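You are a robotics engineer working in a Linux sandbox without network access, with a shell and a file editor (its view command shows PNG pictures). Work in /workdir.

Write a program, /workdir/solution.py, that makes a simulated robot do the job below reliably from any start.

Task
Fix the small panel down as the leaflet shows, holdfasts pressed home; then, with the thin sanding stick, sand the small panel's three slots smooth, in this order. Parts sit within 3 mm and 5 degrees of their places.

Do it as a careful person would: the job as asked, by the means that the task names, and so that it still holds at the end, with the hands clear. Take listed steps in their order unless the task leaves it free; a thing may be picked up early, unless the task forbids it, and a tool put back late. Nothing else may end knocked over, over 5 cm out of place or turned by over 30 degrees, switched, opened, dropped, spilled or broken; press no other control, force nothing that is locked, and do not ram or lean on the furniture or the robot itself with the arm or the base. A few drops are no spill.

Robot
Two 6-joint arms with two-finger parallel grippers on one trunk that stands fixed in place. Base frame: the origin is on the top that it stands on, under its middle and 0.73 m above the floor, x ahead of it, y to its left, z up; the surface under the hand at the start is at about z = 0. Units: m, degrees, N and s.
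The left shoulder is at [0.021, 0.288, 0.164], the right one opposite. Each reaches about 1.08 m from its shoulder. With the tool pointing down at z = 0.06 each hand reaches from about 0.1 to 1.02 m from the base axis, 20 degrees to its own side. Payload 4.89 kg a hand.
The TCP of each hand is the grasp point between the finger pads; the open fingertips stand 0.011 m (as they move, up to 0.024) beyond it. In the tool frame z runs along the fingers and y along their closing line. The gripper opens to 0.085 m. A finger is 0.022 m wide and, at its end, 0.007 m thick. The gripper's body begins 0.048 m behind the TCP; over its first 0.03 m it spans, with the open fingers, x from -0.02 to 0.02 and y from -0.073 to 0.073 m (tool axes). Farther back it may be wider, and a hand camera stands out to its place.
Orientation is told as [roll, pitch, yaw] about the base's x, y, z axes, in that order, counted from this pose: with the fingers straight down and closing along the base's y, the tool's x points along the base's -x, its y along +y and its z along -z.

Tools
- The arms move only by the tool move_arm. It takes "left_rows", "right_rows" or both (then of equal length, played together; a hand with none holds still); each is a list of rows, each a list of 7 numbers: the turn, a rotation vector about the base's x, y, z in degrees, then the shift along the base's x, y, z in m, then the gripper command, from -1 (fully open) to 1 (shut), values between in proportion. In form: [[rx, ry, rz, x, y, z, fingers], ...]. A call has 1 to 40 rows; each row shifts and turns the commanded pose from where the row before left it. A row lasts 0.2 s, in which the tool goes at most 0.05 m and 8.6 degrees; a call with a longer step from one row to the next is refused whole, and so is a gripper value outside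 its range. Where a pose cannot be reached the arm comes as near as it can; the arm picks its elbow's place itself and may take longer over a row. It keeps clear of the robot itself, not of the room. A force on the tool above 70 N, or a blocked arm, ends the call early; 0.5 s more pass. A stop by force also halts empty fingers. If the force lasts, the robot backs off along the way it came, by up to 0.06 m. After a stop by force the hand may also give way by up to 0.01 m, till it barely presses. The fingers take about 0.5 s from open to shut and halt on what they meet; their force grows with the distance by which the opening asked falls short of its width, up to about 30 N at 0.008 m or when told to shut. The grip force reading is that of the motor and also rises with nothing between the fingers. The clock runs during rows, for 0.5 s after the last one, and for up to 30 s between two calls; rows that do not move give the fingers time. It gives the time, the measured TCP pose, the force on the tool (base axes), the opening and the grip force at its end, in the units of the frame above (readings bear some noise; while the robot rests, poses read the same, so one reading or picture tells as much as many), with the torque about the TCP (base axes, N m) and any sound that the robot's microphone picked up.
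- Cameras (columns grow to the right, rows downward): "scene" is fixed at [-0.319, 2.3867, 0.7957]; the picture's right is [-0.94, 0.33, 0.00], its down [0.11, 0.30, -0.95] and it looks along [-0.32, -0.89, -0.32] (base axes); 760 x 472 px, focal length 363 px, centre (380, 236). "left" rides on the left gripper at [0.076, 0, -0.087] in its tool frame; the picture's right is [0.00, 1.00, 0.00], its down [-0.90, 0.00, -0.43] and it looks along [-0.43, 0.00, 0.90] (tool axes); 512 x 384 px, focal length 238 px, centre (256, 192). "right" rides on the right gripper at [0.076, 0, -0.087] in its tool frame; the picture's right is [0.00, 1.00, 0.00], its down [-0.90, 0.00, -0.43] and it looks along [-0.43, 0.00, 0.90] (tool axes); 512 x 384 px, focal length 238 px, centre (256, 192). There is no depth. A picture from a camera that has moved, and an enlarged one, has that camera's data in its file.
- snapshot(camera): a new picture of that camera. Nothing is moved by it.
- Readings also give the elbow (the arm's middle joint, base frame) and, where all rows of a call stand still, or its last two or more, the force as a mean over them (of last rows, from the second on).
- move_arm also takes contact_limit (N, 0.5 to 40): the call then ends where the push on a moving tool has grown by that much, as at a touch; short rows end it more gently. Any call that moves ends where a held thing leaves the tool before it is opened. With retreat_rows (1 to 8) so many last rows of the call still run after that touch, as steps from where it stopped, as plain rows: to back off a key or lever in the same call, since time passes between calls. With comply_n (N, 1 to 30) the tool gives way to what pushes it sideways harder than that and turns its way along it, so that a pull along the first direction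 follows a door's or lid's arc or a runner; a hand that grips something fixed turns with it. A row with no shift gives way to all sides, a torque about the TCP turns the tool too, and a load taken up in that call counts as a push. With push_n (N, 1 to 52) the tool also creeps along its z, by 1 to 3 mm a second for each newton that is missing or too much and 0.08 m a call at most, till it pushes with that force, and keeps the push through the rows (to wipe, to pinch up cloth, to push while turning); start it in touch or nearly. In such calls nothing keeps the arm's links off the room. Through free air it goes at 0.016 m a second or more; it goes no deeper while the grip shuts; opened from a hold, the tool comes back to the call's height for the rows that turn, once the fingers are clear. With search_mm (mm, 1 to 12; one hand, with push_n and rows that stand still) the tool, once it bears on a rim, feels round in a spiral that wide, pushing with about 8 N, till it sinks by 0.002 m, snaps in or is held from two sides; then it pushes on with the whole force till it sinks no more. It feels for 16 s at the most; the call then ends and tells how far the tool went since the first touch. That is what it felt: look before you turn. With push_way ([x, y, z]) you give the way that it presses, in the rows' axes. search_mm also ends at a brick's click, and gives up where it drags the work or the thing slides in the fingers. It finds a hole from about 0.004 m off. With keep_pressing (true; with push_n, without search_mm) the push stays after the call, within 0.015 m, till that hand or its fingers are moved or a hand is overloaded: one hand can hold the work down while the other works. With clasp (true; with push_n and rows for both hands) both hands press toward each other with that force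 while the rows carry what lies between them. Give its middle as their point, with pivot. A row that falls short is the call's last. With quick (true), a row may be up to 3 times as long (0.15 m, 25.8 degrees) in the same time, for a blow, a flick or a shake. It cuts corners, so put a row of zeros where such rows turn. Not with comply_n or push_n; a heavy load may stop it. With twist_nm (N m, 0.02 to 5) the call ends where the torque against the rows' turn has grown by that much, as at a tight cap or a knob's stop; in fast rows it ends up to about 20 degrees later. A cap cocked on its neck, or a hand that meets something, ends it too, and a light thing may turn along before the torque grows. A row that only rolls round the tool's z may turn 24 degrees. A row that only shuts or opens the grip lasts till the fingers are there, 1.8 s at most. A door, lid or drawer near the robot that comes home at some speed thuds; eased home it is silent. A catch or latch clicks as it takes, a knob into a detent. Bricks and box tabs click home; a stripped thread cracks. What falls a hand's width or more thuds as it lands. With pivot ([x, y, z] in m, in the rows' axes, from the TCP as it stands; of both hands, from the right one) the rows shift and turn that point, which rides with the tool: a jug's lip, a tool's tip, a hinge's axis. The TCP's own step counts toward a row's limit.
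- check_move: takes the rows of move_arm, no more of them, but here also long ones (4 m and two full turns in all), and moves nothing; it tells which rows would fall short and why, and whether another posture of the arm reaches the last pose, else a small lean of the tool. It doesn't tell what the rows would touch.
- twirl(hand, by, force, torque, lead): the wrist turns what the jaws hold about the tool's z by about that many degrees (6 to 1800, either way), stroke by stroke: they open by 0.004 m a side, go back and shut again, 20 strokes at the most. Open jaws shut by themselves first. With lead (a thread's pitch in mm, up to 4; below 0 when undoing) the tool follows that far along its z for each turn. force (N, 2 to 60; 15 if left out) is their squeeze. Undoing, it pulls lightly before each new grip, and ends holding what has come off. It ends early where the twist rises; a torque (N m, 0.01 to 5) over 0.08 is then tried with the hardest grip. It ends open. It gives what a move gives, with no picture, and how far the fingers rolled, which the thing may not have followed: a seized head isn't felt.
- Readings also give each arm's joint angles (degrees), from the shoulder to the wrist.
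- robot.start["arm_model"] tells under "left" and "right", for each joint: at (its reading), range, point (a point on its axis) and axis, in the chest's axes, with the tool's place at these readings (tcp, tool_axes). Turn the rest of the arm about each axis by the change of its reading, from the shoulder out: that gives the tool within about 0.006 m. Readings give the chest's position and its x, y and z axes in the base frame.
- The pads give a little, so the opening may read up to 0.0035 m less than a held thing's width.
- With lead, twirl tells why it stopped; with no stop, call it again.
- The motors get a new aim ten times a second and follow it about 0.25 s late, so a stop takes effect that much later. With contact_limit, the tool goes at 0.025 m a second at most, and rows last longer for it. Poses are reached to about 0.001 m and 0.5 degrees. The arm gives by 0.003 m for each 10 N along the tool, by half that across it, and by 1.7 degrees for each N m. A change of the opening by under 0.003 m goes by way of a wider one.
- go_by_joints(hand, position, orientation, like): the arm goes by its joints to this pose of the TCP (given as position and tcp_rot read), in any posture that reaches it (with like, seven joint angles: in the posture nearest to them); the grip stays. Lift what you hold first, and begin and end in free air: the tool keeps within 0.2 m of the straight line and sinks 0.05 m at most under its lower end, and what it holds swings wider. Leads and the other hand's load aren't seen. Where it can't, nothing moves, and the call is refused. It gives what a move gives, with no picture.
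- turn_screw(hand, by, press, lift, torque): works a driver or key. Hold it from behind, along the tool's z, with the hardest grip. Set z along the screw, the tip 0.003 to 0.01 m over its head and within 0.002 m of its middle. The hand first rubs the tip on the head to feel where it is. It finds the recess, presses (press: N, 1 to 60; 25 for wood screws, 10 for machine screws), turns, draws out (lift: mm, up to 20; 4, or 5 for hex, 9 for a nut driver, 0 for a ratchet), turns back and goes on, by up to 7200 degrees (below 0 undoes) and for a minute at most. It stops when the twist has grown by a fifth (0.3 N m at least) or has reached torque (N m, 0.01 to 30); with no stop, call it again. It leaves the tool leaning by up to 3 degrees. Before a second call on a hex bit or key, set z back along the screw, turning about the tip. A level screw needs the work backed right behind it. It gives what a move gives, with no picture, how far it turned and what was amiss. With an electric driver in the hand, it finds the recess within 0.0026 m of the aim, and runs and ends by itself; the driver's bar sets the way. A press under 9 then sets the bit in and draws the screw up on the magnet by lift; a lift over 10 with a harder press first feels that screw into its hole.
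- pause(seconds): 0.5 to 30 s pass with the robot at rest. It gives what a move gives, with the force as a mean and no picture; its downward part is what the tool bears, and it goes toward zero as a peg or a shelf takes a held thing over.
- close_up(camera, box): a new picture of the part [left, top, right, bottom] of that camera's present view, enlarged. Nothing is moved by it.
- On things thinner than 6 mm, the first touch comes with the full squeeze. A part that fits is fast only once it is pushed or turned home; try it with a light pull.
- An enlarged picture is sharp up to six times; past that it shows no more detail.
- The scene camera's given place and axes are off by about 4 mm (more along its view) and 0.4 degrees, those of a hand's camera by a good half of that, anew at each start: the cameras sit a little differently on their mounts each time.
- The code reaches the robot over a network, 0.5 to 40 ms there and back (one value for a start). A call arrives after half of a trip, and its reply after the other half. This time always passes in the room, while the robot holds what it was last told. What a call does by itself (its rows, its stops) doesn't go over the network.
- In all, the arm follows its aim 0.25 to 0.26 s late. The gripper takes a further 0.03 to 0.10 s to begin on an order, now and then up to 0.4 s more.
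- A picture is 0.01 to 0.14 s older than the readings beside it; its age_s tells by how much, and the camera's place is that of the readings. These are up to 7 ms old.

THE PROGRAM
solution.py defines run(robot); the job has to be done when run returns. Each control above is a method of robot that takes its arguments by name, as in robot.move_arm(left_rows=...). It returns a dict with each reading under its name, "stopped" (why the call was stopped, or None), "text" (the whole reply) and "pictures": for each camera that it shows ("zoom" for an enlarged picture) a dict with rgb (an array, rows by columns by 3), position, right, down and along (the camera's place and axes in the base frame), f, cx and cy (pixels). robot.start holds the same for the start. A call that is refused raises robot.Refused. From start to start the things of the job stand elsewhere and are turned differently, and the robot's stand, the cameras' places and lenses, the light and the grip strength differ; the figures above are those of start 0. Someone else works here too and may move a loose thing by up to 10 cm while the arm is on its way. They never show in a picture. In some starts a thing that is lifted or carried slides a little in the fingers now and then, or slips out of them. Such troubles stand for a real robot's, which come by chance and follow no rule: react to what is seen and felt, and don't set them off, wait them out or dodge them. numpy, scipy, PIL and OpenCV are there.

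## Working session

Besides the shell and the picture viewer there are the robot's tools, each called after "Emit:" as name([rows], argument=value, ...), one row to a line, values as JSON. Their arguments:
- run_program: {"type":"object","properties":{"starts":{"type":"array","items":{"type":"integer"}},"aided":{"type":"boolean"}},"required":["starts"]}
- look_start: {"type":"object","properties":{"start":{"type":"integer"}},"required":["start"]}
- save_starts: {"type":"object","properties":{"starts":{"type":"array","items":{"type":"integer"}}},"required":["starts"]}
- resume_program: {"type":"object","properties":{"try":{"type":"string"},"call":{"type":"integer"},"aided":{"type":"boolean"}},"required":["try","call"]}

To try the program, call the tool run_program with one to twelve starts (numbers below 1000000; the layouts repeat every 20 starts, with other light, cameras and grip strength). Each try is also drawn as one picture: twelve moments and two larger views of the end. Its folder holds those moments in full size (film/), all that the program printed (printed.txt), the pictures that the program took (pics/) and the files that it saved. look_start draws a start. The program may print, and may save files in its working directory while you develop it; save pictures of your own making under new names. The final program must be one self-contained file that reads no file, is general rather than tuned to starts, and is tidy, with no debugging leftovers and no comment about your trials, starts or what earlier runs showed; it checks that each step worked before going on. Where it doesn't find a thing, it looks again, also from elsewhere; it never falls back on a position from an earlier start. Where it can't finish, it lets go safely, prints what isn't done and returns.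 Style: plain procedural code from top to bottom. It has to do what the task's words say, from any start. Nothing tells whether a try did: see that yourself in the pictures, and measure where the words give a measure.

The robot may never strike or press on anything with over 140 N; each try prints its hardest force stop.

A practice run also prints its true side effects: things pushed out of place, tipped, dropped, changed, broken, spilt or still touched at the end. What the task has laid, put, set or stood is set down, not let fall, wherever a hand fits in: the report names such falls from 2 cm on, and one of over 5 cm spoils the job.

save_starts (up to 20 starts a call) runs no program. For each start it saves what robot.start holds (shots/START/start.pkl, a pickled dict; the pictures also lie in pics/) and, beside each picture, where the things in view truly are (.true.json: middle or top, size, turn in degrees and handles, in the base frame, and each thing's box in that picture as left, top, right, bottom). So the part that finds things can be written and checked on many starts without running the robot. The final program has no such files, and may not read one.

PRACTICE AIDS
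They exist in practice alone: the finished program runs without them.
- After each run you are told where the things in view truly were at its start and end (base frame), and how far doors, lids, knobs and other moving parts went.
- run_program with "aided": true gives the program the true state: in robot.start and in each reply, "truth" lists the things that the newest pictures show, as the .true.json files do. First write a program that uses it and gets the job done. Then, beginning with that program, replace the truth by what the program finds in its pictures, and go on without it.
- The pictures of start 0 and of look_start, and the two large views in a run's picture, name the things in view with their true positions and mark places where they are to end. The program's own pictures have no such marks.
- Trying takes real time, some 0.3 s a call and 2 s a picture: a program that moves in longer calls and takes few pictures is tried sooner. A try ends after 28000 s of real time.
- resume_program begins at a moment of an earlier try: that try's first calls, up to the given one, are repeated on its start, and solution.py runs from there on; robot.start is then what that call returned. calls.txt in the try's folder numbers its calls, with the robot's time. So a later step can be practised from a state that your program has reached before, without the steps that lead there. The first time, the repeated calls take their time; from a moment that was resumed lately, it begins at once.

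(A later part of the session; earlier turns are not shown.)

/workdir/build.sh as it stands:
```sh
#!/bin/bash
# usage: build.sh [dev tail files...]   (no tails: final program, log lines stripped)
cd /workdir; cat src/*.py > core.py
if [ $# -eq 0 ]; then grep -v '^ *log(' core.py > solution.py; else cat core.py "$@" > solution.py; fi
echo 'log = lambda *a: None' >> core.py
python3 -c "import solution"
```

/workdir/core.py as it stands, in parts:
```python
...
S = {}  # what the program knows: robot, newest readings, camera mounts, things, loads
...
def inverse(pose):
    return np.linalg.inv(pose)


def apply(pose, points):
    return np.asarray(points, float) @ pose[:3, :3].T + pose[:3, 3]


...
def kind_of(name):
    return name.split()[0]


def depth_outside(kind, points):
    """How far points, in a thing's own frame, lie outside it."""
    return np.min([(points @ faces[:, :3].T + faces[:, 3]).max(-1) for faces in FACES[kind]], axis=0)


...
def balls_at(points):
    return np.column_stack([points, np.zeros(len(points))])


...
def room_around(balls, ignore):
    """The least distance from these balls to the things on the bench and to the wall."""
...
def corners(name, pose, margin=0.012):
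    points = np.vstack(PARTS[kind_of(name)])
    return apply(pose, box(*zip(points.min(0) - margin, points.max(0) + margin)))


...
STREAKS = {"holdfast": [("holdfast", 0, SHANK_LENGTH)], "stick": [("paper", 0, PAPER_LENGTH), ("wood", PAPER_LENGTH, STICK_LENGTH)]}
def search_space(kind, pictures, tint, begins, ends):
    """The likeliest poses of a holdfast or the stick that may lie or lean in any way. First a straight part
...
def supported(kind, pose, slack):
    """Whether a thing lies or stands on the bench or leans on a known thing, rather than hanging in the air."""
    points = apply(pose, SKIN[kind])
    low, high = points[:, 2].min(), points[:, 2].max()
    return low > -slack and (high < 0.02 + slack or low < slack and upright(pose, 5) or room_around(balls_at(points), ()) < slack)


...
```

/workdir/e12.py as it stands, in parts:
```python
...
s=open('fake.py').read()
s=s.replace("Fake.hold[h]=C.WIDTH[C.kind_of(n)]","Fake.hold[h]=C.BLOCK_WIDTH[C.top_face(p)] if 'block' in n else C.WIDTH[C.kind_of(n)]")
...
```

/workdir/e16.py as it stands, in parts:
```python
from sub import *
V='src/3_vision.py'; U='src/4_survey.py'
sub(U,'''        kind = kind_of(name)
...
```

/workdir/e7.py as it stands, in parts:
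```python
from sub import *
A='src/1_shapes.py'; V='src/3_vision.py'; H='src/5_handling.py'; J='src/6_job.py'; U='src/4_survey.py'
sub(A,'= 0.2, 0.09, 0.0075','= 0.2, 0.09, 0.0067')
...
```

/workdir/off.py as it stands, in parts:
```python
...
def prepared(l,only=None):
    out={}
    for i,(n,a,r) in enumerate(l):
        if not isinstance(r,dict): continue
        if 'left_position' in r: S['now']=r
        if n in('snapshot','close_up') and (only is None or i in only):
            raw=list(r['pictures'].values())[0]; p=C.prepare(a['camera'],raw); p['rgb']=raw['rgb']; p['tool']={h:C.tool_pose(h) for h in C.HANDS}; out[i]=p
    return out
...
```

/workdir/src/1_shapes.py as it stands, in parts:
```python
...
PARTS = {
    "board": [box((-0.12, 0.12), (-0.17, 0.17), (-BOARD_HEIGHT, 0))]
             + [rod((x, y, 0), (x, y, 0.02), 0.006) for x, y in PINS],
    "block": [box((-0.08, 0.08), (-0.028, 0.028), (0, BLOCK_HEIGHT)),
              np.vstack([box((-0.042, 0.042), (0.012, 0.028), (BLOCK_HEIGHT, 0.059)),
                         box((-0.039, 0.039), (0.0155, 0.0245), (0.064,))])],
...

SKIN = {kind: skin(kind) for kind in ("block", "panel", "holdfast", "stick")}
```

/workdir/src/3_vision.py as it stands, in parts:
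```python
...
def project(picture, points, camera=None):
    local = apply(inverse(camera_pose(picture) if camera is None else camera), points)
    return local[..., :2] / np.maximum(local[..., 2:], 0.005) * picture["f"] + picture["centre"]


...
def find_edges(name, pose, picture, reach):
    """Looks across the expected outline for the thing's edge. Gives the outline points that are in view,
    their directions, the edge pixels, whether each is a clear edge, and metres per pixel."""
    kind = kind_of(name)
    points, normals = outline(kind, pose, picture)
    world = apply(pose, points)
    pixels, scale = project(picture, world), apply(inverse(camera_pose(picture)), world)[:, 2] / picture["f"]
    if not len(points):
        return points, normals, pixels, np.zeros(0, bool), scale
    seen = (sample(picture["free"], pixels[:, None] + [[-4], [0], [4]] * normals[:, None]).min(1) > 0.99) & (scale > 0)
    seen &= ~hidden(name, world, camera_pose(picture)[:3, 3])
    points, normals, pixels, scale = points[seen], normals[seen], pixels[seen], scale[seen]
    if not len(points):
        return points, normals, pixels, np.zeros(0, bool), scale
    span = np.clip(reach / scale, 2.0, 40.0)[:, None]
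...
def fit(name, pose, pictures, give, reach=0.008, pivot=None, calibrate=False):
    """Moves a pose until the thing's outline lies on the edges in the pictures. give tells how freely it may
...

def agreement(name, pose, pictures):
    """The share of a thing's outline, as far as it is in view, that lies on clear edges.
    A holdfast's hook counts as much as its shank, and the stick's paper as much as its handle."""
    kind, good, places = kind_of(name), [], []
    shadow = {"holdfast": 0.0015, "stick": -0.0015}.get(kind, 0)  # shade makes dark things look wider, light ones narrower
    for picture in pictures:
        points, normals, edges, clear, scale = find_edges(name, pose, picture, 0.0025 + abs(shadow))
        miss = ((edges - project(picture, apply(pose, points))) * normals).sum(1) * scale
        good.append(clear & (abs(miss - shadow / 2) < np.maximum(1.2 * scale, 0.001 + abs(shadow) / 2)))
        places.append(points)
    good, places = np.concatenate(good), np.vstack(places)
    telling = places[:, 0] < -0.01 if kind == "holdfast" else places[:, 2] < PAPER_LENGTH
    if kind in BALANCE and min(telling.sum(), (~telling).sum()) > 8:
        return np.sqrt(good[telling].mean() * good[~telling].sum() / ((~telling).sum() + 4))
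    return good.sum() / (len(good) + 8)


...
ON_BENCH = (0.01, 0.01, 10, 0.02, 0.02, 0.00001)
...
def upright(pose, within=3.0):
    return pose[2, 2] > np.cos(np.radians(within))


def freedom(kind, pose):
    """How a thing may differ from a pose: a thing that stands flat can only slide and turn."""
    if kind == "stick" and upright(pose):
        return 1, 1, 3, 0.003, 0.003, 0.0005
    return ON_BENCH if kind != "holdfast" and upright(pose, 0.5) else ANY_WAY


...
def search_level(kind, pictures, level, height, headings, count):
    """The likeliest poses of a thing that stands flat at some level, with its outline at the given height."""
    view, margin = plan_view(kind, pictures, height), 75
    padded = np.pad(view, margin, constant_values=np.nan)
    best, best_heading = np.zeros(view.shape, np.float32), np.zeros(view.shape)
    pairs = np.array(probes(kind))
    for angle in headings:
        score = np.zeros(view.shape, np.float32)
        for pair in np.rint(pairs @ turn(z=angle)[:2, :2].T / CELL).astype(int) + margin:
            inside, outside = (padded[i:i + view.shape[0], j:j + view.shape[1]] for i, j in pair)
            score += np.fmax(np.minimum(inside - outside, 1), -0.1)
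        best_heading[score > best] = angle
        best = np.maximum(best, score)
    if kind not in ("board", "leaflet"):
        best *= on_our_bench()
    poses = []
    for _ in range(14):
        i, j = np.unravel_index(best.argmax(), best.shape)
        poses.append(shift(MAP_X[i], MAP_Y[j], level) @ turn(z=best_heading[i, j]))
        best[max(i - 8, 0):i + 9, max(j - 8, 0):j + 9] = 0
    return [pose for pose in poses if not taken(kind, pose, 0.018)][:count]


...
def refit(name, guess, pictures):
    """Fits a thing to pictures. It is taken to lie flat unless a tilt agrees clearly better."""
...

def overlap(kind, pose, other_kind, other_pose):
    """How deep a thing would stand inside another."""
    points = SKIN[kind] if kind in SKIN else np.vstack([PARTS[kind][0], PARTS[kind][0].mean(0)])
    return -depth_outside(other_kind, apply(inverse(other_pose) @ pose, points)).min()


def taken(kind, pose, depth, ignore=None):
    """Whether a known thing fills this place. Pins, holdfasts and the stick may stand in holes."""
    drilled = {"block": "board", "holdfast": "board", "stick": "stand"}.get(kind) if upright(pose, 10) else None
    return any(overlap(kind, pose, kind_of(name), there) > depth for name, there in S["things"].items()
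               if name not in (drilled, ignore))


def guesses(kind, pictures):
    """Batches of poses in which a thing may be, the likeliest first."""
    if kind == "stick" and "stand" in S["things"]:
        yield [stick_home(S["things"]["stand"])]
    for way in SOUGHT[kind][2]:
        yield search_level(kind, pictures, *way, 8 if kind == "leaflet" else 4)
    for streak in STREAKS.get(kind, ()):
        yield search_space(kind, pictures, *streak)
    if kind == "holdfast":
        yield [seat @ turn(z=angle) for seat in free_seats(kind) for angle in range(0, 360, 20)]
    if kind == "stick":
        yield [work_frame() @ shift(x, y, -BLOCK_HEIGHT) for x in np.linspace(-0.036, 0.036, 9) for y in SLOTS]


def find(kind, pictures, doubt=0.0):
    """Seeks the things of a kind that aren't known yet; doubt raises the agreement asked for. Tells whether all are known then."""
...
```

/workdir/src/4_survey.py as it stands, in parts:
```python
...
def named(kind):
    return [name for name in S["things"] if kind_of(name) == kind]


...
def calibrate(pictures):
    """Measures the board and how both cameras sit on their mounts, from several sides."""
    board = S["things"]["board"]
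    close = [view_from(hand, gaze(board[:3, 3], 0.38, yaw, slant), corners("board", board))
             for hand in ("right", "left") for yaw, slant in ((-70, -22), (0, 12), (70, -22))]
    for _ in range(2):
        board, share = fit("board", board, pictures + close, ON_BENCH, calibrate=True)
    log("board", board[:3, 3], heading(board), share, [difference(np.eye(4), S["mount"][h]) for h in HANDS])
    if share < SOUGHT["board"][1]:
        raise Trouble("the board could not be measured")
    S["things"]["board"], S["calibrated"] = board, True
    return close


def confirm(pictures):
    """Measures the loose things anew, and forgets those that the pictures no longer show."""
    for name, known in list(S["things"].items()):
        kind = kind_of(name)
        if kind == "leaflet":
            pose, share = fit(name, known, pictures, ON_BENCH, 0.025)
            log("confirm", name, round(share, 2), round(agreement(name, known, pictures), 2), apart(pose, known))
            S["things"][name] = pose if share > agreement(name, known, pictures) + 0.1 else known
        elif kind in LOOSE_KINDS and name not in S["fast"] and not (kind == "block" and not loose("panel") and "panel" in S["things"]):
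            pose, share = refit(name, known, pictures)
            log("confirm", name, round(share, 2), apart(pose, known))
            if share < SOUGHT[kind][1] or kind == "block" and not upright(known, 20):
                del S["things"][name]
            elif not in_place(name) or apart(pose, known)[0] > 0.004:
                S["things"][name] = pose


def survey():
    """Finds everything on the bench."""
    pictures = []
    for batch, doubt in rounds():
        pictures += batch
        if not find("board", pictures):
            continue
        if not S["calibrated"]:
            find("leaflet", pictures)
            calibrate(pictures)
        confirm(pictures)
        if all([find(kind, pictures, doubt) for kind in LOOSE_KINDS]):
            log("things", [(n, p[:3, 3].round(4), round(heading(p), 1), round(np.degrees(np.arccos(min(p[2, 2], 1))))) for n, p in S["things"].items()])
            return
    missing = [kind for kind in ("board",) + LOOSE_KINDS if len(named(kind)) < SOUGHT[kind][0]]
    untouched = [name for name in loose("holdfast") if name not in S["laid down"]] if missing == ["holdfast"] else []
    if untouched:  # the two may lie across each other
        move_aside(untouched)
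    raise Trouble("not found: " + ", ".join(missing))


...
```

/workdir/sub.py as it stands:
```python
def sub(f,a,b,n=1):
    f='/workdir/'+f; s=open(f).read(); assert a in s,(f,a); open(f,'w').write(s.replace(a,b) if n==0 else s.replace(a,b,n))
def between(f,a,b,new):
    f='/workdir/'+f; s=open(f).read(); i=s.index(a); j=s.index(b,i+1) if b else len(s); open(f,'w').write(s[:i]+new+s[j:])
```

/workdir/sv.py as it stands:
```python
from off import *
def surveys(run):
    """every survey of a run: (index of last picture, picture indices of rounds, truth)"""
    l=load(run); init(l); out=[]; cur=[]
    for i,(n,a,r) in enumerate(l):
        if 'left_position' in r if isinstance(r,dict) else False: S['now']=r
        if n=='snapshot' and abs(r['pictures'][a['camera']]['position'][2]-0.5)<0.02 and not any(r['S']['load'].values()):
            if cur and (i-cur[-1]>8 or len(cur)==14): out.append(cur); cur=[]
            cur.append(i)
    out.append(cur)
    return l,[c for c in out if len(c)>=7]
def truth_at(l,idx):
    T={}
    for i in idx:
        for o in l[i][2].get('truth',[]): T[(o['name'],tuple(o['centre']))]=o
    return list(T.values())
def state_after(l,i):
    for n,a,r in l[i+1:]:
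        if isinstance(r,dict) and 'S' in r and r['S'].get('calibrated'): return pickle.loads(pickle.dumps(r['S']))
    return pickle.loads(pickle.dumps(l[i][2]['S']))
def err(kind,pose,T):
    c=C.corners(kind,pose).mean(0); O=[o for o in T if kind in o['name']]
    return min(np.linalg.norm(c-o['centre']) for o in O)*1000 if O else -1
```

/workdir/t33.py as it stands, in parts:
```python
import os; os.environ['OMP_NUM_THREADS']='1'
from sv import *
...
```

View /workdir/v/a.png

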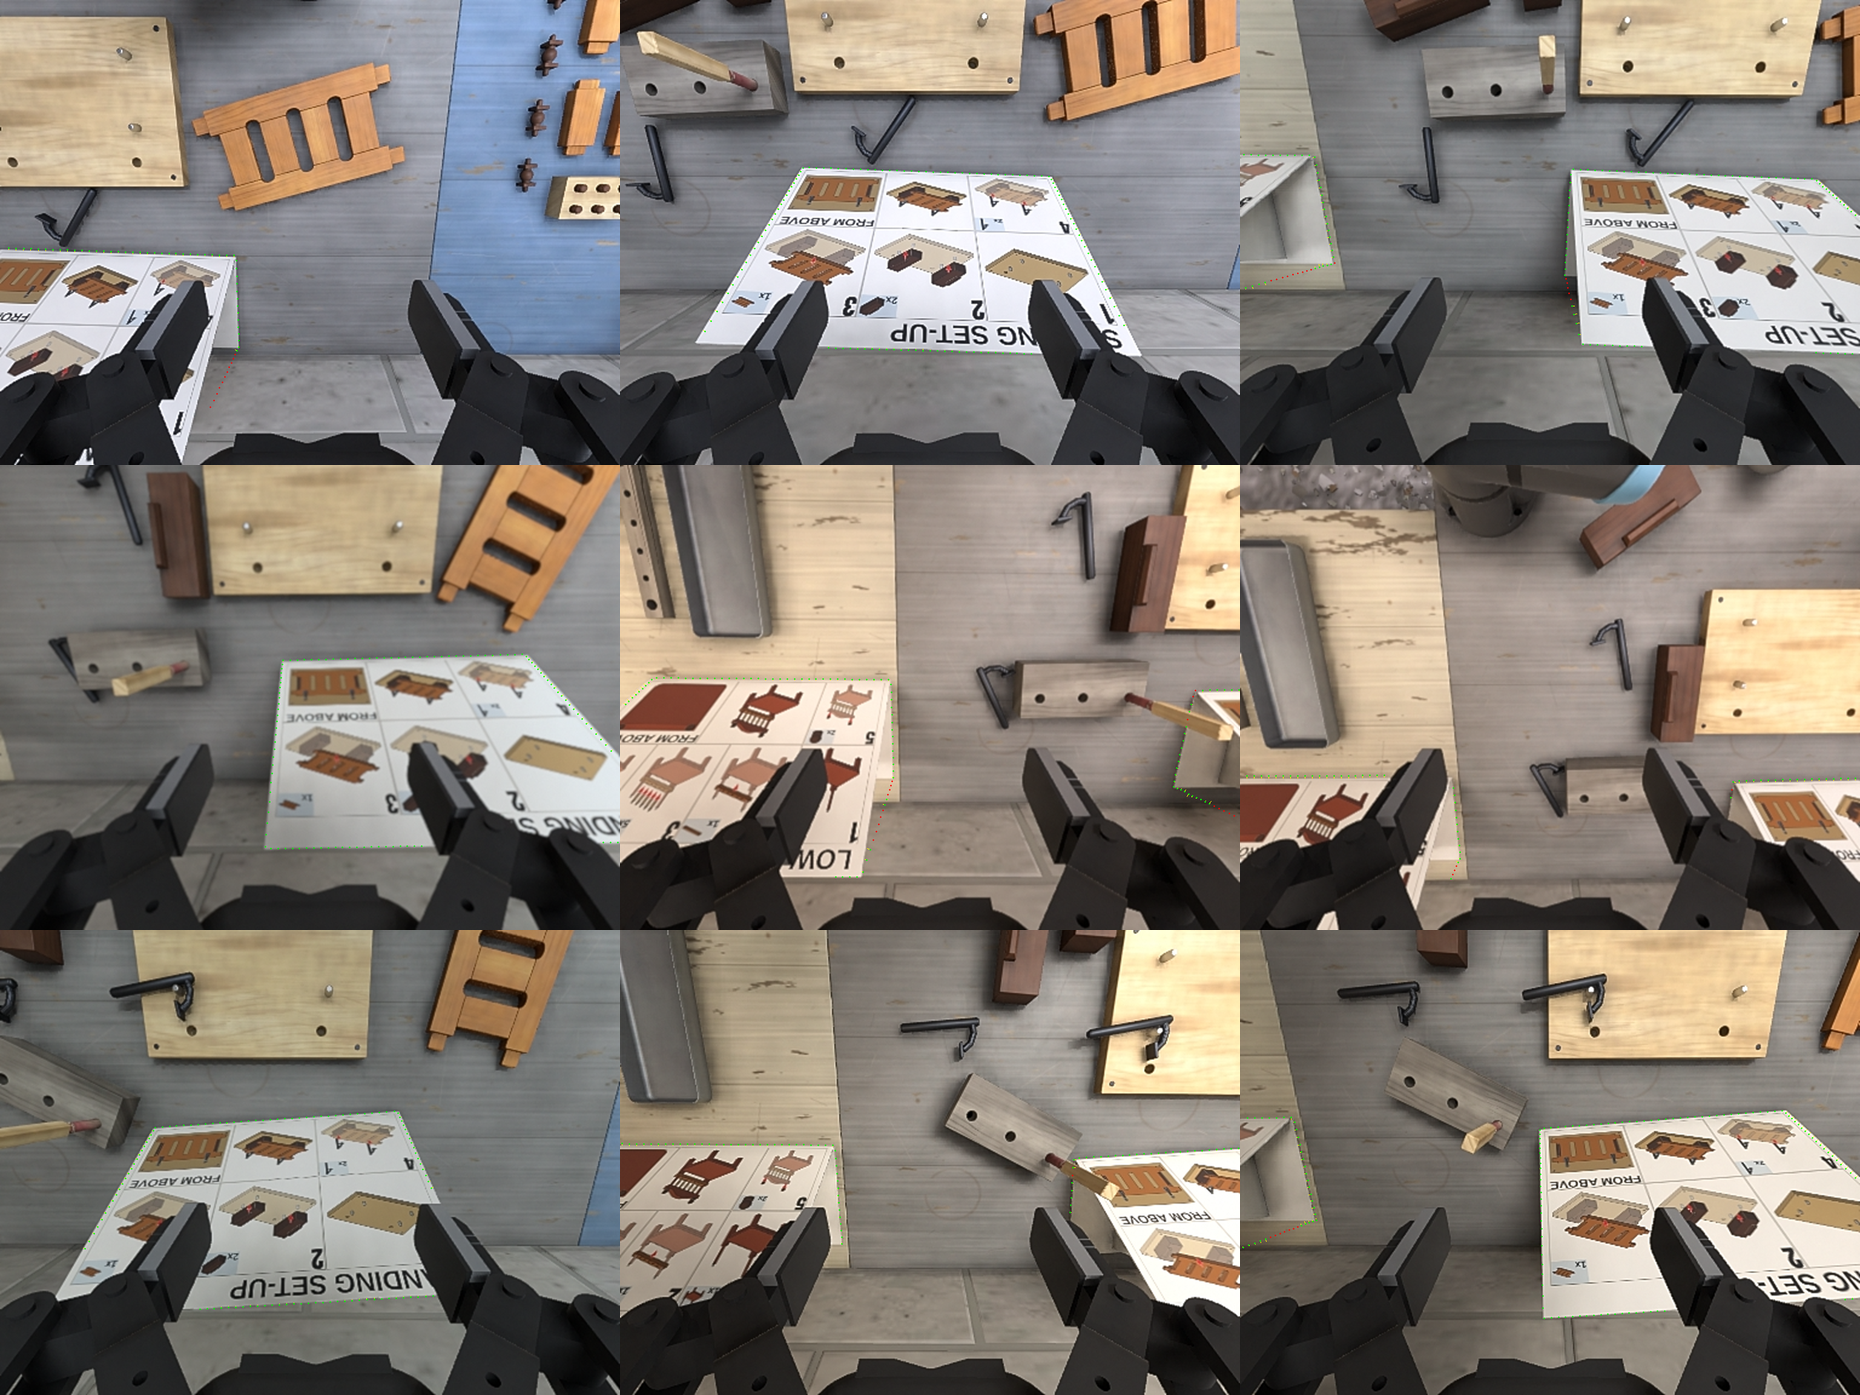

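```bash
cd /workdir && cat > e17.py <<'EOF'
from sub import *
V='src/3_vision.py'; U='src/4_survey.py'
between(V,'''    shadow = {"holdfast": 0.0015''','''        places.append(points)''','''    offset, tolerance = EDGE_TOLERANCE.get(kind, (0, 0.001))
    for picture in pictures:
        points, normals, edges, clear, scale = find_edges(name, pose, picture, 2 * tolerance + 0.0005)
        miss = ((edges - project(picture, apply(pose, points))) * normals).sum(1) * scale
        good.append(clear & (abs(miss - offset) < np.maximum(1.2 * scale, tolerance)))
''')
sub(V,'''def agreement(name''','''# How far outside its outline a thing's edge is seen, and within what. Shade makes dark things look wider, light ones narrower.
EDGE_TOLERANCE = {"holdfast": (0.00075, 0.00175), "stick": (-0.00075, 0.00175), "leaflet": (0, 0.005)}


def agreement(name''')
sub(V,'''    kind = kind_of(name)
    pose, share = fit(name, guess, pictures, freedom(kind, guess), pivot''','''    kind = kind_of(name)
    if kind == "leaflet":
        guess = fit(name, guess, pictures, ON_BENCH, 0.05)[0]
    pose, share = fit(name, guess, pictures, freedom(kind, guess), pivot''')
EOF
python3 e17.py && ./build.sh dev/keep.py dev/rec.py && cat > t34.py <<'EOF'
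import os; os.environ['OMP_NUM_THREADS']='1'
from sv import *
import sys
D=[]; C.log=lambda *a:D.append(a)
for run in sys.argv[1:]:
    l,sv=surveys('runs/'+run); idx=sv[0]; S.update(state_after(l,idx[-1])); P=list(prepared(l[:idx[-1]+1],set(idx[:7])).values())
    T={tuple(o['centre']) for n,a,r in l[:60] if isinstance(r,dict) for o in r.get('truth',[]) if 'leaflet' in o['name']}
    S['things']={'board':S['things']['board']}; S['mount']={h:np.eye(4) for h in C.HANDS}; D.clear(); t=time.time()
    C.find('leaflet',P)
    e=lambda c:min(np.hypot(c[0]-x,c[1]-y) for x,y,z in T)*1000
    print(run,len(T),len(C.named('leaflet')),' '.join('%d%s@%d(%.1f)'%(d[2]*100,'T'*int(d[3]),e(d[4]),d[4][1]) for d in D if d[0]=='  guess'),'%.0fs'%(time.time()-t),flush=True)
EOF
(python3 t34.py $(cd runs; ls -d 021_*) > o1.txt & python3 t34.py $(cd runs; ls -d 019_*) > o2.txt; wait); cat o1.txt o2.txt
```

```text
021_start1 2 2 90@2(0.1) 90T@2(0.1) 90T@2(0.1) 90T@2(0.1) 74@4(-0.7) 74T@4(-0.7) 60T@68(0.2) 56T@86(0.1) 4s
021_start10 2 2 79@0(0.2) 79T@0(0.2) 79T@0(0.2) 79T@0(0.2) 75@2(-0.7) 56T@71(0.2) 50T@64(0.1) 32@74(0.1) 4s
021_start13 1 1 95@1(-0.0) 95T@1(-0.0) 95T@1(-0.0) 95T@1(-0.0) 60T@70(0.0) 57T@69(-0.1) 30@76(-0.0) 27T@42(-0.0) 5s
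021_start15 2 2 72@2(-0.7) 56@3(0.1) 56T@3(0.1) 56T@3(0.1) 56T@3(0.1) 43T@69(0.2) 41T@65(0.1) 41T@66(0.1) 5s
021_start16 2 2 83@5(0.1) 83T@5(0.1) 83T@5(0.1) 83T@5(0.1) 83T@5(0.1) 74@1(-0.8) 56T@87(0.2) 34@65(0.1) 5s
021_start18 2 1 83@1(0.2) 83T@1(0.2) 83T@1(0.2) 82T@1(0.2) 46T@67(0.3) 44T@114(0.1) 39@81(0.2) 11@92(0.2) 4s
021_start2 2 2 85@1(0.2) 85T@1(0.2) 85T@1(0.2) 85T@1(0.2) 72@3(-0.7) 72T@3(-0.7) 72T@3(-0.7) 50T@33(-0.8) 5s
021_start3 2 1 82@3(0.2) 82T@3(0.2) 82T@3(0.2) 82T@3(0.2) 55T@108(0.1) 52T@62(0.1) 51T@98(0.3) 27@77(0.1) 5s
021_start4 2 2 84@1(0.0) 84T@1(0.0) 84T@1(0.0) 84T@1(0.0) 75@11(-0.8) 51T@89(0.1) 51T@67(0.1) 45T@82(-0.1) 5s
021_start5 2 2 82@4(0.1) 82T@4(0.1) 82T@4(0.1) 82T@4(0.1) 67@9(-0.7) 67T@4(-0.7) 67T@4(-0.7) 50T@76(0.1) 4s
021_start7 2 2 73@2(0.2) 73T@2(0.2) 73T@2(0.2) 72@0(-0.7) 72T@0(-0.7) 66T@3(0.2) 48T@66(0.2) 40T@104(0.1) 5s
021_start9 1 2 89@1(0.0) 89T@1(0.0) 89T@1(0.0) 89T@1(0.0) 75@844(-0.8) 60T@68(-0.0) 44T@31(0.0) 38T@50(0.0) 5s
019_start14 2 2 75@2(0.2) 75T@2(0.2) 75T@2(0.2) 75T@2(0.2) 72@4(-0.7) 72T@4(-0.7) 68T@13(-0.7) 44T@93(0.1) 5s
019_start16 2 2 80@5(0.1) 80T@5(0.1) 80T@5(0.1) 80T@5(0.1) 80T@5(0.1) 72@10(-0.8) 56T@104(0.2) 34@66(0.1) 5s
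019_start17 2 2 93@5(0.2) 93T@5(0.2) 93T@5(0.2) 93T@5(0.2) 75@2(-0.7) 75T@2(-0.7) 57T@65(0.3) 56T@42(0.2) 5s
019_start18 2 1 81@1(0.2) 81T@1(0.2) 81T@1(0.2) 81T@1(0.2) 47T@71(0.3) 43T@105(0.1) 41T@129(0.1) 39@82(0.2) 5s
019_start19 1 2 75@851(-0.8) 75@3(0.0) 75T@3(0.0) 75T@3(0.0) 45T@68(-0.0) 41T@71(-0.0) 35T@62(0.1) 34T@128(0.2) 5s
019_start22 2 2 77@1(-0.7) 77T@1(-0.7) 74@1(0.2) 74T@1(0.2) 74T@1(0.2) 74T@1(0.2) 74T@1(0.2) 35T@64(0.2) 5s
019_start24 1 2 80@0(0.0) 80T@0(0.0) 80T@0(0.0) 72@853(-0.8) 70T@840(-0.8) 51T@69(0.1) 49T@64(-0.0) 35@78(0.0) 5s
019_start3 2 2 84@3(0.2) 84T@3(0.2) 84T@3(0.2) 84T@3(0.2) 76@1(-0.7) 56T@73(0.2) 51T@62(0.1) 27@76(0.1) 4s
019_start31 2 1 84@3(-0.1) 84T@3(-0.1) 84T@3(-0.1) 84T@3(-0.1) 57T@69(-0.0) 56T@52(-0.1) 53T@109(-0.2) 37@68(-0.1) 4s
019_start32 2 1 87@1(0.1) 87T@1(0.1) 87T@1(0.1) 87T@1(0.1) 56T@80(0.0) 56T@64(0.2) 51T@130(0.2) 32@78(0.1) 5s
019_start8 2 2 83@1(0.2) 83T@1(0.2) 83T@1(0.2) 83T@1(0.2) 72@4(-0.7) 66T@14(-0.7) 44T@66(0.3) 26@86(0.2) 5s
019_start9 1 1 90@1(0.0) 90T@1(0.0) 90T@1(0.0) 90T@1(0.0) 59T@69(-0.0) 56T@69(0.1) 42T@31(0.0) 37T@51(0.0) 4s
```

```bash
cd /workdir && cat > e18.py <<'EOF'
from sub import *
V='src/3_vision.py'; U='src/4_survey.py'; A='src/1_shapes.py'
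sub(A,'''for kind in ("block", "panel", "holdfast", "stick")}''','''for kind in PARTS}''')
between(V,'''def overlap(''','''def guesses(''','''def taken(kind, pose, depth, ignore=None):
    """Whether a thing of this pose would stand so deep inside a known one. Pins, holdfasts and the stick may stand in holes."""
    drilled = {"block": "board", "holdfast": "board", "stick": "stand"}.get(kind) if upright(pose, 10) else None
    return room_around(balls_at(apply(pose, SKIN[kind])), (drilled, ignore)) < -depth


''')
sub(V,'''    poses = []
    for _ in range(14):''','''    poses, gap_x, gap_y = [], 8, 25 if kind == "leaflet" else 8
    for _ in range(14):''')
sub(V,'''        best[max(i - 8, 0):i + 9, max(j - 8, 0):j + 9] = 0''','''        best[max(i - gap_x, 0):i + gap_x + 1, max(j - gap_y, 0):j + gap_y + 1] = 0''')
sub(U,'''        if not S["calibrated"]:
            find("leaflet", pictures)
            calibrate(pictures)
''','''        find("leaflet", pictures)
        if not S["calibrated"]:
            calibrate(pictures)
            find("leaflet", pictures)
''')
sub(U,'''            pose, share = fit(name, known, pictures, ON_BENCH, 0.025)
''','''            pose, share = refit(name, known, pictures)
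''')
sub(U,'''agreement(name, known, pictures) + 0.1 else''','''agreement(name, known, pictures) else''')
sub(U,'''    S["things"]["board"], S["calibrated"] = board, True
    return close
''','''    S["things"]["board"], S["calibrated"] = board, True
''')
EOF
python3 e18.py && grep -n "WALL_X" src/*.py
```

```text
src/2_arm.py:6:WALL_X = 0.745
src/2_arm.py:95:    room = WALL_X - (balls[:, 0] + balls[:, 3]).max()
```

```bash
cd /workdir && cat > e19.py <<'EOF'
from sub import *
V='src/3_vision.py'
sub(V,'''    return room_around(balls_at(apply(pose, SKIN[kind])), (drilled, ignore)) < -depth
''','''    return any(depth_outside(kind_of(name), apply(inverse(there) @ pose, SKIN[kind])).min() < -depth
               for name, there in S["things"].items() if name not in (drilled, ignore))
''')
EOF
python3 e19.py && ./build.sh dev/keep.py dev/rec.py && (python3 t34.py 021_start{15,18,3,4,9,13} > o1.txt & python3 t34.py 019_start{18,31,32,9,16} > o2.txt; wait); cat o1.txt o2.txt; cat t16.py
```

```text
021_start15 2 2 72@2(-0.7) 56@3(0.1) 43T@69(0.2) 41T@65(0.1) 35T@138(-0.6) 30T@74(0.1) 27T@347(0.1) 24T@116(0.0) 4s
021_start18 2 2 83@1(0.2) 71@5(-0.7) 45T@67(0.3) 45T@115(0.1) 38T@133(-0.6) 25T@383(0.1) 24T@108(0.2) 11T@92(0.2) 4s
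021_start3 2 2 82@3(0.2) 77@1(-0.7) 51T@62(0.1) 51T@98(0.3) 43T@89(-0.6) 38T@87(0.2) 34T@364(0.1) 27T@77(0.1) 5s
021_start4 2 2 84@1(0.0) 75@11(-0.8) 51T@89(0.1) 51T@64(-0.0) 37T@136(-0.7) 33T@336(-0.1) 31T@72(0.0) 30T@330(0.1) 5s
021_start9 1 2 89@1(0.0) 81@857(-0.8) 75T@844(-0.8) 59T@68(0.1) 55T@95(-0.1) 38T@50(0.0) 35T@320(-0.1) 30T@87(0.1) 6s
021_start13 1 1 95@1(-0.0) 60T@70(0.0) 52T@104(-0.1) 41T@351(-0.1) 33@709(-0.7) 31T@34(-0.0) 30T@76(-0.0) 28T@114(-0.1) 5s
019_start18 2 2 81@1(0.2) 70@5(-0.7) 43T@69(0.3) 42T@113(0.1) 39T@82(0.2) 37T@132(-0.6) 28T@384(0.1) 23T@106(0.2) 5s
019_start31 2 1 84@3(-0.1) 59T@69(-0.0) 53T@109(-0.2) 48T@367(-0.0) 43T@372(-0.1) 37T@68(-0.1) 33T@87(-0.0) 31T@120(-0.2) 4s
019_start32 2 2 87@1(0.1) 79@3(-0.8) 56T@64(0.2) 56T@94(0.0) 43T@324(0.1) 40T@359(-0.1) 40T@136(-0.7) 32T@78(0.1) 5s
019_start9 1 2 90@1(0.0) 81@856(-0.8) 56T@69(0.1) 56T@96(-0.1) 38T@716(-0.7) 37T@315(-0.0) 37T@51(0.0) 28T@85(0.1) 5s
019_start16 2 2 80@5(0.1) 72@10(-0.8) 56T@85(0.2) 54T@111(-0.0) 37T@354(0.1) 35T@137(-0.6) 34T@66(0.1) 28T@83(0.0) 5s
import os; os.environ['OMP_NUM_THREADS']='1'
from sv import *
import sys
D=[]; C.log=lambda *a:D.append(a)
for a in sys.argv[1:]:
    run,*which=a.split(':'); l,sv=surveys('runs/'+run)
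    for k,idx in enumerate(sv):
        if which and str(k) not in which: continue
        st=state_after(l,idx[-1]); S.update(st); P=list(prepared(l[:idx[-1]+1],set(idx[:7])).values()); T=truth_at(l,idx)
        S['load']={h:None for h in C.HANDS}; S['stick taken']=l[idx[0]][2]['S']['stick taken']
        keep=[n for n in S['things'] if C.kind_of(n) in('board','leaflet') or (k and n in l[idx[0]][2]['S']['things'] and C.in_place(n))]
        S['things']={n:S['things'][n] for n in keep}; D.clear(); t=time.time(); out=''
        for kind in C.LOOSE_KINDS:
            ok=C.find(kind,P)
            out+=' |'+kind[:3]+('' if ok else ' MISSING')+' '+','.join('%d'%err(kind,S['things'][n],T) for n in C.named(kind) if n not in keep)+' q'+','.join('%d'%(d[2]*100) for d in D if d[1]==kind and not d[3])[:11]
        print(run,k,out,'%.0fs'%(time.time()-t),flush=True)
```

```bash
cd /workdir && cat > t35.py <<'EOF'
import os; os.environ['OMP_NUM_THREADS']='1'
from sv import *
import sys
D=[]; C.log=lambda *a:D.append(a)
for a in sys.argv[1:]:
    run,*which=a.split(':'); l,sv=surveys('runs/'+run); idx=sv[0]
    st=state_after(l,idx[-1]); S.update(st); P=list(prepared(l[:idx[-1]+1],set(idx[:7])).values()); T=truth_at(l,idx)
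    S['load']={h:None for h in C.HANDS}; S['stick taken']=False
    S['things']={n:p for n,p in S['things'].items() if C.kind_of(n) in('board','leaflet')}; t=time.time(); out=''
    for kind in C.LOOSE_KINDS:
        D.clear(); ok=C.find(kind,P,0.08); O=[o['centre'] for o in T if kind in o['name']]
        G=[(d[2],min(np.linalg.norm(d[4]-c) for c in O)) for d in D if d[0]=='  guess' and not d[3]]
        out+=' |'+kind[:3]+('' if ok else ' MISSING')+' e'+','.join('%d'%err(kind,S['things'][n],T) for n in C.named(kind))+' q'+','.join('%d'%(q*100) for q,e in G if e<0.01)[:5]+' f%d'%(100*max([q for q,e in G if e>0.01] or [0]))
    print(run,out,'%.0fs'%(time.time()-t),flush=True)
EOF
(python3 t35.py $(cd runs; ls -d 021_* 020_start{0,6}) > o1.txt & python3 t35.py $(cd runs; ls -d 019_* 020_start{13,4}) > o2.txt; wait); cat o1.txt o2.txt
```

```text
020_start0  |sta e1 q73 f17 |pan e1 q86,86 f0 |blo e0,0 q93,91 f0 |hol MISSING e1 q90 f53 |sti e1 q84 f0 51s
020_start6  |sta e0 q75 f0 |pan e1 q92,92 f0 |blo e0,0 q96,87 f0 |hol e1,0 q92,88 f60 |sti e0 q83 f0 34s
021_start1  |sta e0 q76 f0 |pan e1 q92,92 f0 |blo e0,0 q93,90 f0 |hol e1,0 q94,88 f46 |sti e0 q82 f0 32s
021_start10  |sta e0 q76 f0 |pan e1 q92,92 f0 |blo e0,0 q96,89 f0 |hol e0,0 q96,93 f63 |sti e0 q88 f0 35s
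021_start13  |sta e1 q71 f0 |pan e0 q89,89 f0 |blo e1,1 q84,79 f0 |hol e2,1 q95,93 f61 |sti e1 q80 f0 29s
021_start15  |sta e0 q76 f0 |pan e1 q89,89 f0 |blo e0,0 q95,89 f0 |hol e1,1 q97,95 f66 |sti e1 q79 f0 27s
021_start16  |sta e0 q79 f0 |pan e1 q92,92 f0 |blo e0,0 q96,93 f0 |hol e0,0 q94,93 f56 |sti e0 q84 f0 25s
021_start18  |sta e0 q76 f0 |pan e2 q88,88 f0 |blo e0,1 q93,89 f0 |hol e1,2 q95,89 f53 |sti e1 q82 f0 28s
021_start2  |sta e1 q78 f0 |pan e0 q92,92 f0 |blo e1,0 q93,90 f0 |hol e1,0 q96,94 f60 |sti e0 q84 f0 28s
021_start3  |sta e0 q75 f0 |pan e1 q86,86 f0 |blo e1,0 q91,88 f0 |hol MISSING e1 q93 f62 |sti e1 q82 f0 37s
021_start4  |sta e0 q78 f0 |pan e0 q86,86 f0 |blo e0,0 q82,80 f0 |hol e0,1 q96,93 f56 |sti e0 q87 f0 34s
021_start5  |sta e1 q76 f0 |pan e1 q92,92 f0 |blo e0,0 q93,89 f0 |hol e1,1 q93,89 f61 |sti e0 q84 f0 36s
021_start7  |sta e0 q80 f0 |pan e1 q88,88 f0 |blo e0,0 q89,87 f0 |hol e1,0 q97,96 f64 |sti e0 q88 f0 33s
021_start9  |sta e0 q74 f13 |pan e0 q94,94 f0 |blo e0,4 q91,85 f0 |hol e1,1 q94,92 f56 |sti e0 q86 f0 36s
019_start14  |sta e0 q72 f0 |pan e0 q90,90 f0 |blo e0,0 q93,89 f0 |hol e1,0 q93,89 f56 |sti e0 q86 f0 41s
019_start16  |sta e0 q79 f0 |pan e1 q91,91 f0 |blo e0,0 q96,93 f0 |hol e0,1 q93,93 f48 |sti e0 q81 f0 34s
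019_start17  |sta e0 q78 f0 |pan e1 q88,86 f0 |blo e1,0 q94,88 f0 |hol e0,2 q96,95 f54 |sti e0 q86 f0 34s
019_start18  |sta e0 q75 f0 |pan e1 q89,89 f0 |blo e0,1 q93,88 f0 |hol e1,1 q94,88 f49 |sti e1 q83 f0 32s
019_start19  |sta e0 q77 f0 |pan e1 q88,88 f0 |blo e1,0 q94,91 f0 |hol e1,1 q95,95 f45 |sti e0 q84 f0 34s
019_start22  |sta e1 q72 f23 |pan e0 q92,92 f0 |blo e1,1 q91,90 f0 |hol e1,0 q96,94 f56 |sti e0 q76 f0 25s
019_start24  |sta e0 q77 f0 |pan e1 q86,86 f0 |blo e0,0 q90,83 f0 |hol e1,1 q96,94 f46 |sti e0 q79 f0 24s
019_start3  |sta e0 q76 f0 |pan e1 q87,87 f0 |blo e1,0 q93,88 f0 |hol e1,2 q95,94 f68 |sti e1 q85 f0 25s
019_start31  |sta e1 q70 f0 |pan e1 q85,85 f0 |blo e0,1 q93,92 f0 |hol e1,1 q94,89 f65 |sti e1 q83 f0 28s
019_start32  |sta e0 q79 f0 |pan e1 q90,89 f0 |blo e0,1 q95,90 f0 |hol e1,1 q97,95 f46 |sti e0 q89 f0 23s
019_start8  |sta e0 q77 f22 |pan e1 q87,87 f0 |blo e0,0 q89,86 f0 |hol e1,1 q92,92 f56 |sti e1 q81 f0 35s
019_start9  |sta e0 q75 f0 |pan e0 q93,93 f0 |blo e0,0 q91,85 f0 |hol e1,0 q93,92 f60 |sti e0 q84 f0 37s
020_start13  |sta e1 q71 f0 |pan e0 q89,89 f0 |blo e2,1 q86,80 f0 |hol e1,2 q95,93 f67 |sti e1 q80 f0 33s
020_start4  |sta e0 q78 f0 |pan e1 q85,85 f0 |blo e0,0 q86,82 f0 |hol e0,1 q95,95 f50 |sti e0 q85 f0 31s
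```

```bash
cd /workdir && cat > t36.py <<'EOF'
import os; os.environ['OMP_NUM_THREADS']='1'
from sv import *
import sys
C.log=lambda *a:None
for run in sys.argv[1:]:
    l,sv=surveys('runs/'+run); idx=sv[0]
    S.update(state_after(l,idx[-1])); P=list(prepared(l[:idx[-1]+1],set(idx[:7])).values()); T=truth_at(l,idx)
    S['load']={h:None for h in C.HANDS}; S['stick taken']=False
    print(run,[(o['centre'],o['yaw'],o['tilt']) for o in T if 'holdf' in o['name']],[(n,p[:3,3].round(3)) for n,p in S['things'].items() if 'holdf' in n])
    S['things']={n:p for n,p in S['things'].items() if C.kind_of(n) not in('holdfast','stick')}
    for g in C.search_space('holdfast',P,*C.STREAKS['holdfast'][0]):
        p,sh=C.refit('holdfast',g,P); print('  guess err %d -> %d share %.2f taken %d sup %d'%(err('holdfast',g,T),err('holdfast',p,T),sh,C.taken('holdfast',p,0.004),C.supported('holdfast',p,0.01)),C.corners('holdfast',p).mean(0))
EOF
python3 t36.py 021_start3 020_start0
```

```text
021_start3 [([0.531, -0.392, 0.009], 88.0, 90), ([0.308, -0.269, 0.009], -42.0, 90)] [('holdfast', array([ 0.25 , -0.3  ,  0.007]))]
  guess err 5 -> 1 share 0.93 taken 0 sup 1 [ 0.3089 -0.2702  0.0093]
  guess err 217 -> 212 share 0.57 taken 0 sup 0 [ 0.5447 -0.181   0.0309]
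  guess err 217 -> 214 share 0.62 taken 0 sup 1 [ 0.5435 -0.1792  0.0337]
  guess err 189 -> 190 share 0.60 taken 0 sup 1 [ 0.5384 -0.2034  0.0348]
  guess err 189 -> 183 share 0.51 taken 0 sup 1 [ 0.5359 -0.2127  0.0465]
  guess err 169 -> 168 share 0.57 taken 0 sup 1 [ 0.5329 -0.2279  0.0453]
  guess err 169 -> 166 share 0.43 taken 0 sup 1 [ 0.5325 -0.231   0.0515]
  guess err 228 -> 226 share 0.53 taken 0 sup 1 [ 0.5474 -0.1673  0.0268]
  guess err 269 -> 268 share 0.46 taken 1 sup 1 [ 0.5468 -0.1286  0.0573]
  guess err 224 -> 221 share 0.62 taken 0 sup 1 [ 0.5475 -0.1711  0.0175]
  guess err 250 -> 240 share 0.49 taken 0 sup 1 [ 0.5426 -0.1575  0.0599]
  guess err 225 -> 220 share 0.43 taken 0 sup 1 [ 0.5409 -0.1778  0.0605]
  guess err 225 -> 225 share 0.50 taken 0 sup 1 [ 0.5428 -0.1724  0.0565]
  guess err 649 -> 670 share 0.43 taken 1 sup 1 [0.417  0.3926 0.0328]
  guess err 642 -> 643 share 0.53 taken 1 sup 1 [0.4102 0.3667 0.0216]
020_start0 [([0.539, -0.067, 0.009], 161.0, 90), ([0.324, -0.32, 0.009], -99.0, 90)] [('holdfast', array([ 0.539, -0.002,  0.007]))]
  guess err 36 -> 37 share 0.51 taken 0 sup 1 [ 0.5084 -0.0562  0.0273]
  guess err 4 -> 1 share 0.90 taken 0 sup 1 [ 0.5407 -0.0674  0.0093]
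  guess err 281 -> 283 share 0.51 taken 0 sup 1 [0.4705 0.2071 0.0366]
  guess err 285 -> 281 share 0.30 taken 0 sup 1 [0.4573 0.2017 0.0329]
  guess err 255 -> 252 share 0.49 taken 0 sup 1 [0.4646 0.1718 0.0455]
  guess err 257 -> 255 share 0.53 taken 0 sup 1 [0.4591 0.1747 0.0295]
  guess err 246 -> 246 share 0.49 taken 0 sup 1 [0.4649 0.165  0.0481]
  guess err 246 -> 242 share 0.43 taken 0 sup 1 [0.4664 0.1614 0.0473]
  guess err 255 -> 264 share 0.39 taken 0 sup 0 [0.4629 0.1865 0.019 ]
  guess err 294 -> 294 share 0.37 taken 0 sup 0 [0.462  0.2137 0.0561]
  guess err 238 -> 227 share 0.22 taken 0 sup 1 [0.4657 0.1417 0.0604]
  guess err 237 -> 235 share 0.53 taken 0 sup 1 [0.4673 0.1507 0.0645]
  guess err 190 -> 183 share 0.47 taken 0 sup 1 [0.4636 0.0973 0.0427]
  guess err 188 -> 192 share 0.43 taken 0 sup 1 [0.4655 0.1068 0.0469]
```

```bash
cd /workdir; ls; wc -l src/*; cat build.sh
```

```text
base.py
build.sh
core.py
dbg.py
dev
ds.py
e1.py
e10.py
e11.py
e12.py
e13.py
e14.py
e15.py
e16.py
e17.py
e18.py
e19.py
e2.py
e3.py
e4.py
e5.py
e6.py
e7.py
e8.py
e9.py
fake.py
lg.py
lv.sh
mont.py
o1.txt
o2.txt
obs.pkl
off.py
pics
plan.py
pm.py
pv.py
rect.py
runs
sh.py
shots
solution.py
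src
src_old1
src_old2
src_old3
src_old4
src_old5
start0
state.sh
sub.py
sv.py
t10.py
t11.py
t12.py
t13.py
t14.py
t15.py
t16.py
t17.py
t18.py
t19.py
t2.py
t20.py
t21.py
t22.py
t23.py
t24.py
t25.py
t26.py
t27.py
t28.py
t29.py
t3.py
t30.py
t31.py
t32.py
t33.py
t34.py
t35.py
t36.py
t4.py
t5.py
t6.py
t7.py
t8.py
t9.py
th.py
tr.sh
v
vw.py
  142 src/1_shapes.py
  269 src/2_arm.py
  482 src/3_vision.py
  179 src/4_survey.py
  470 src/5_handling.py
  353 src/6_job.py
 1895 total
#!/bin/bash
# usage: build.sh [dev tail files...]   (no tails: final program, log lines stripped)
cd /workdir; cat src/*.py > core.py
if [ $# -eq 0 ]; then grep -v '^ *log(' core.py > solution.py; else cat core.py "$@" > solution.py; fi
echo 'log = lambda *a: None' >> core.py
python3 -c "import solution"
```

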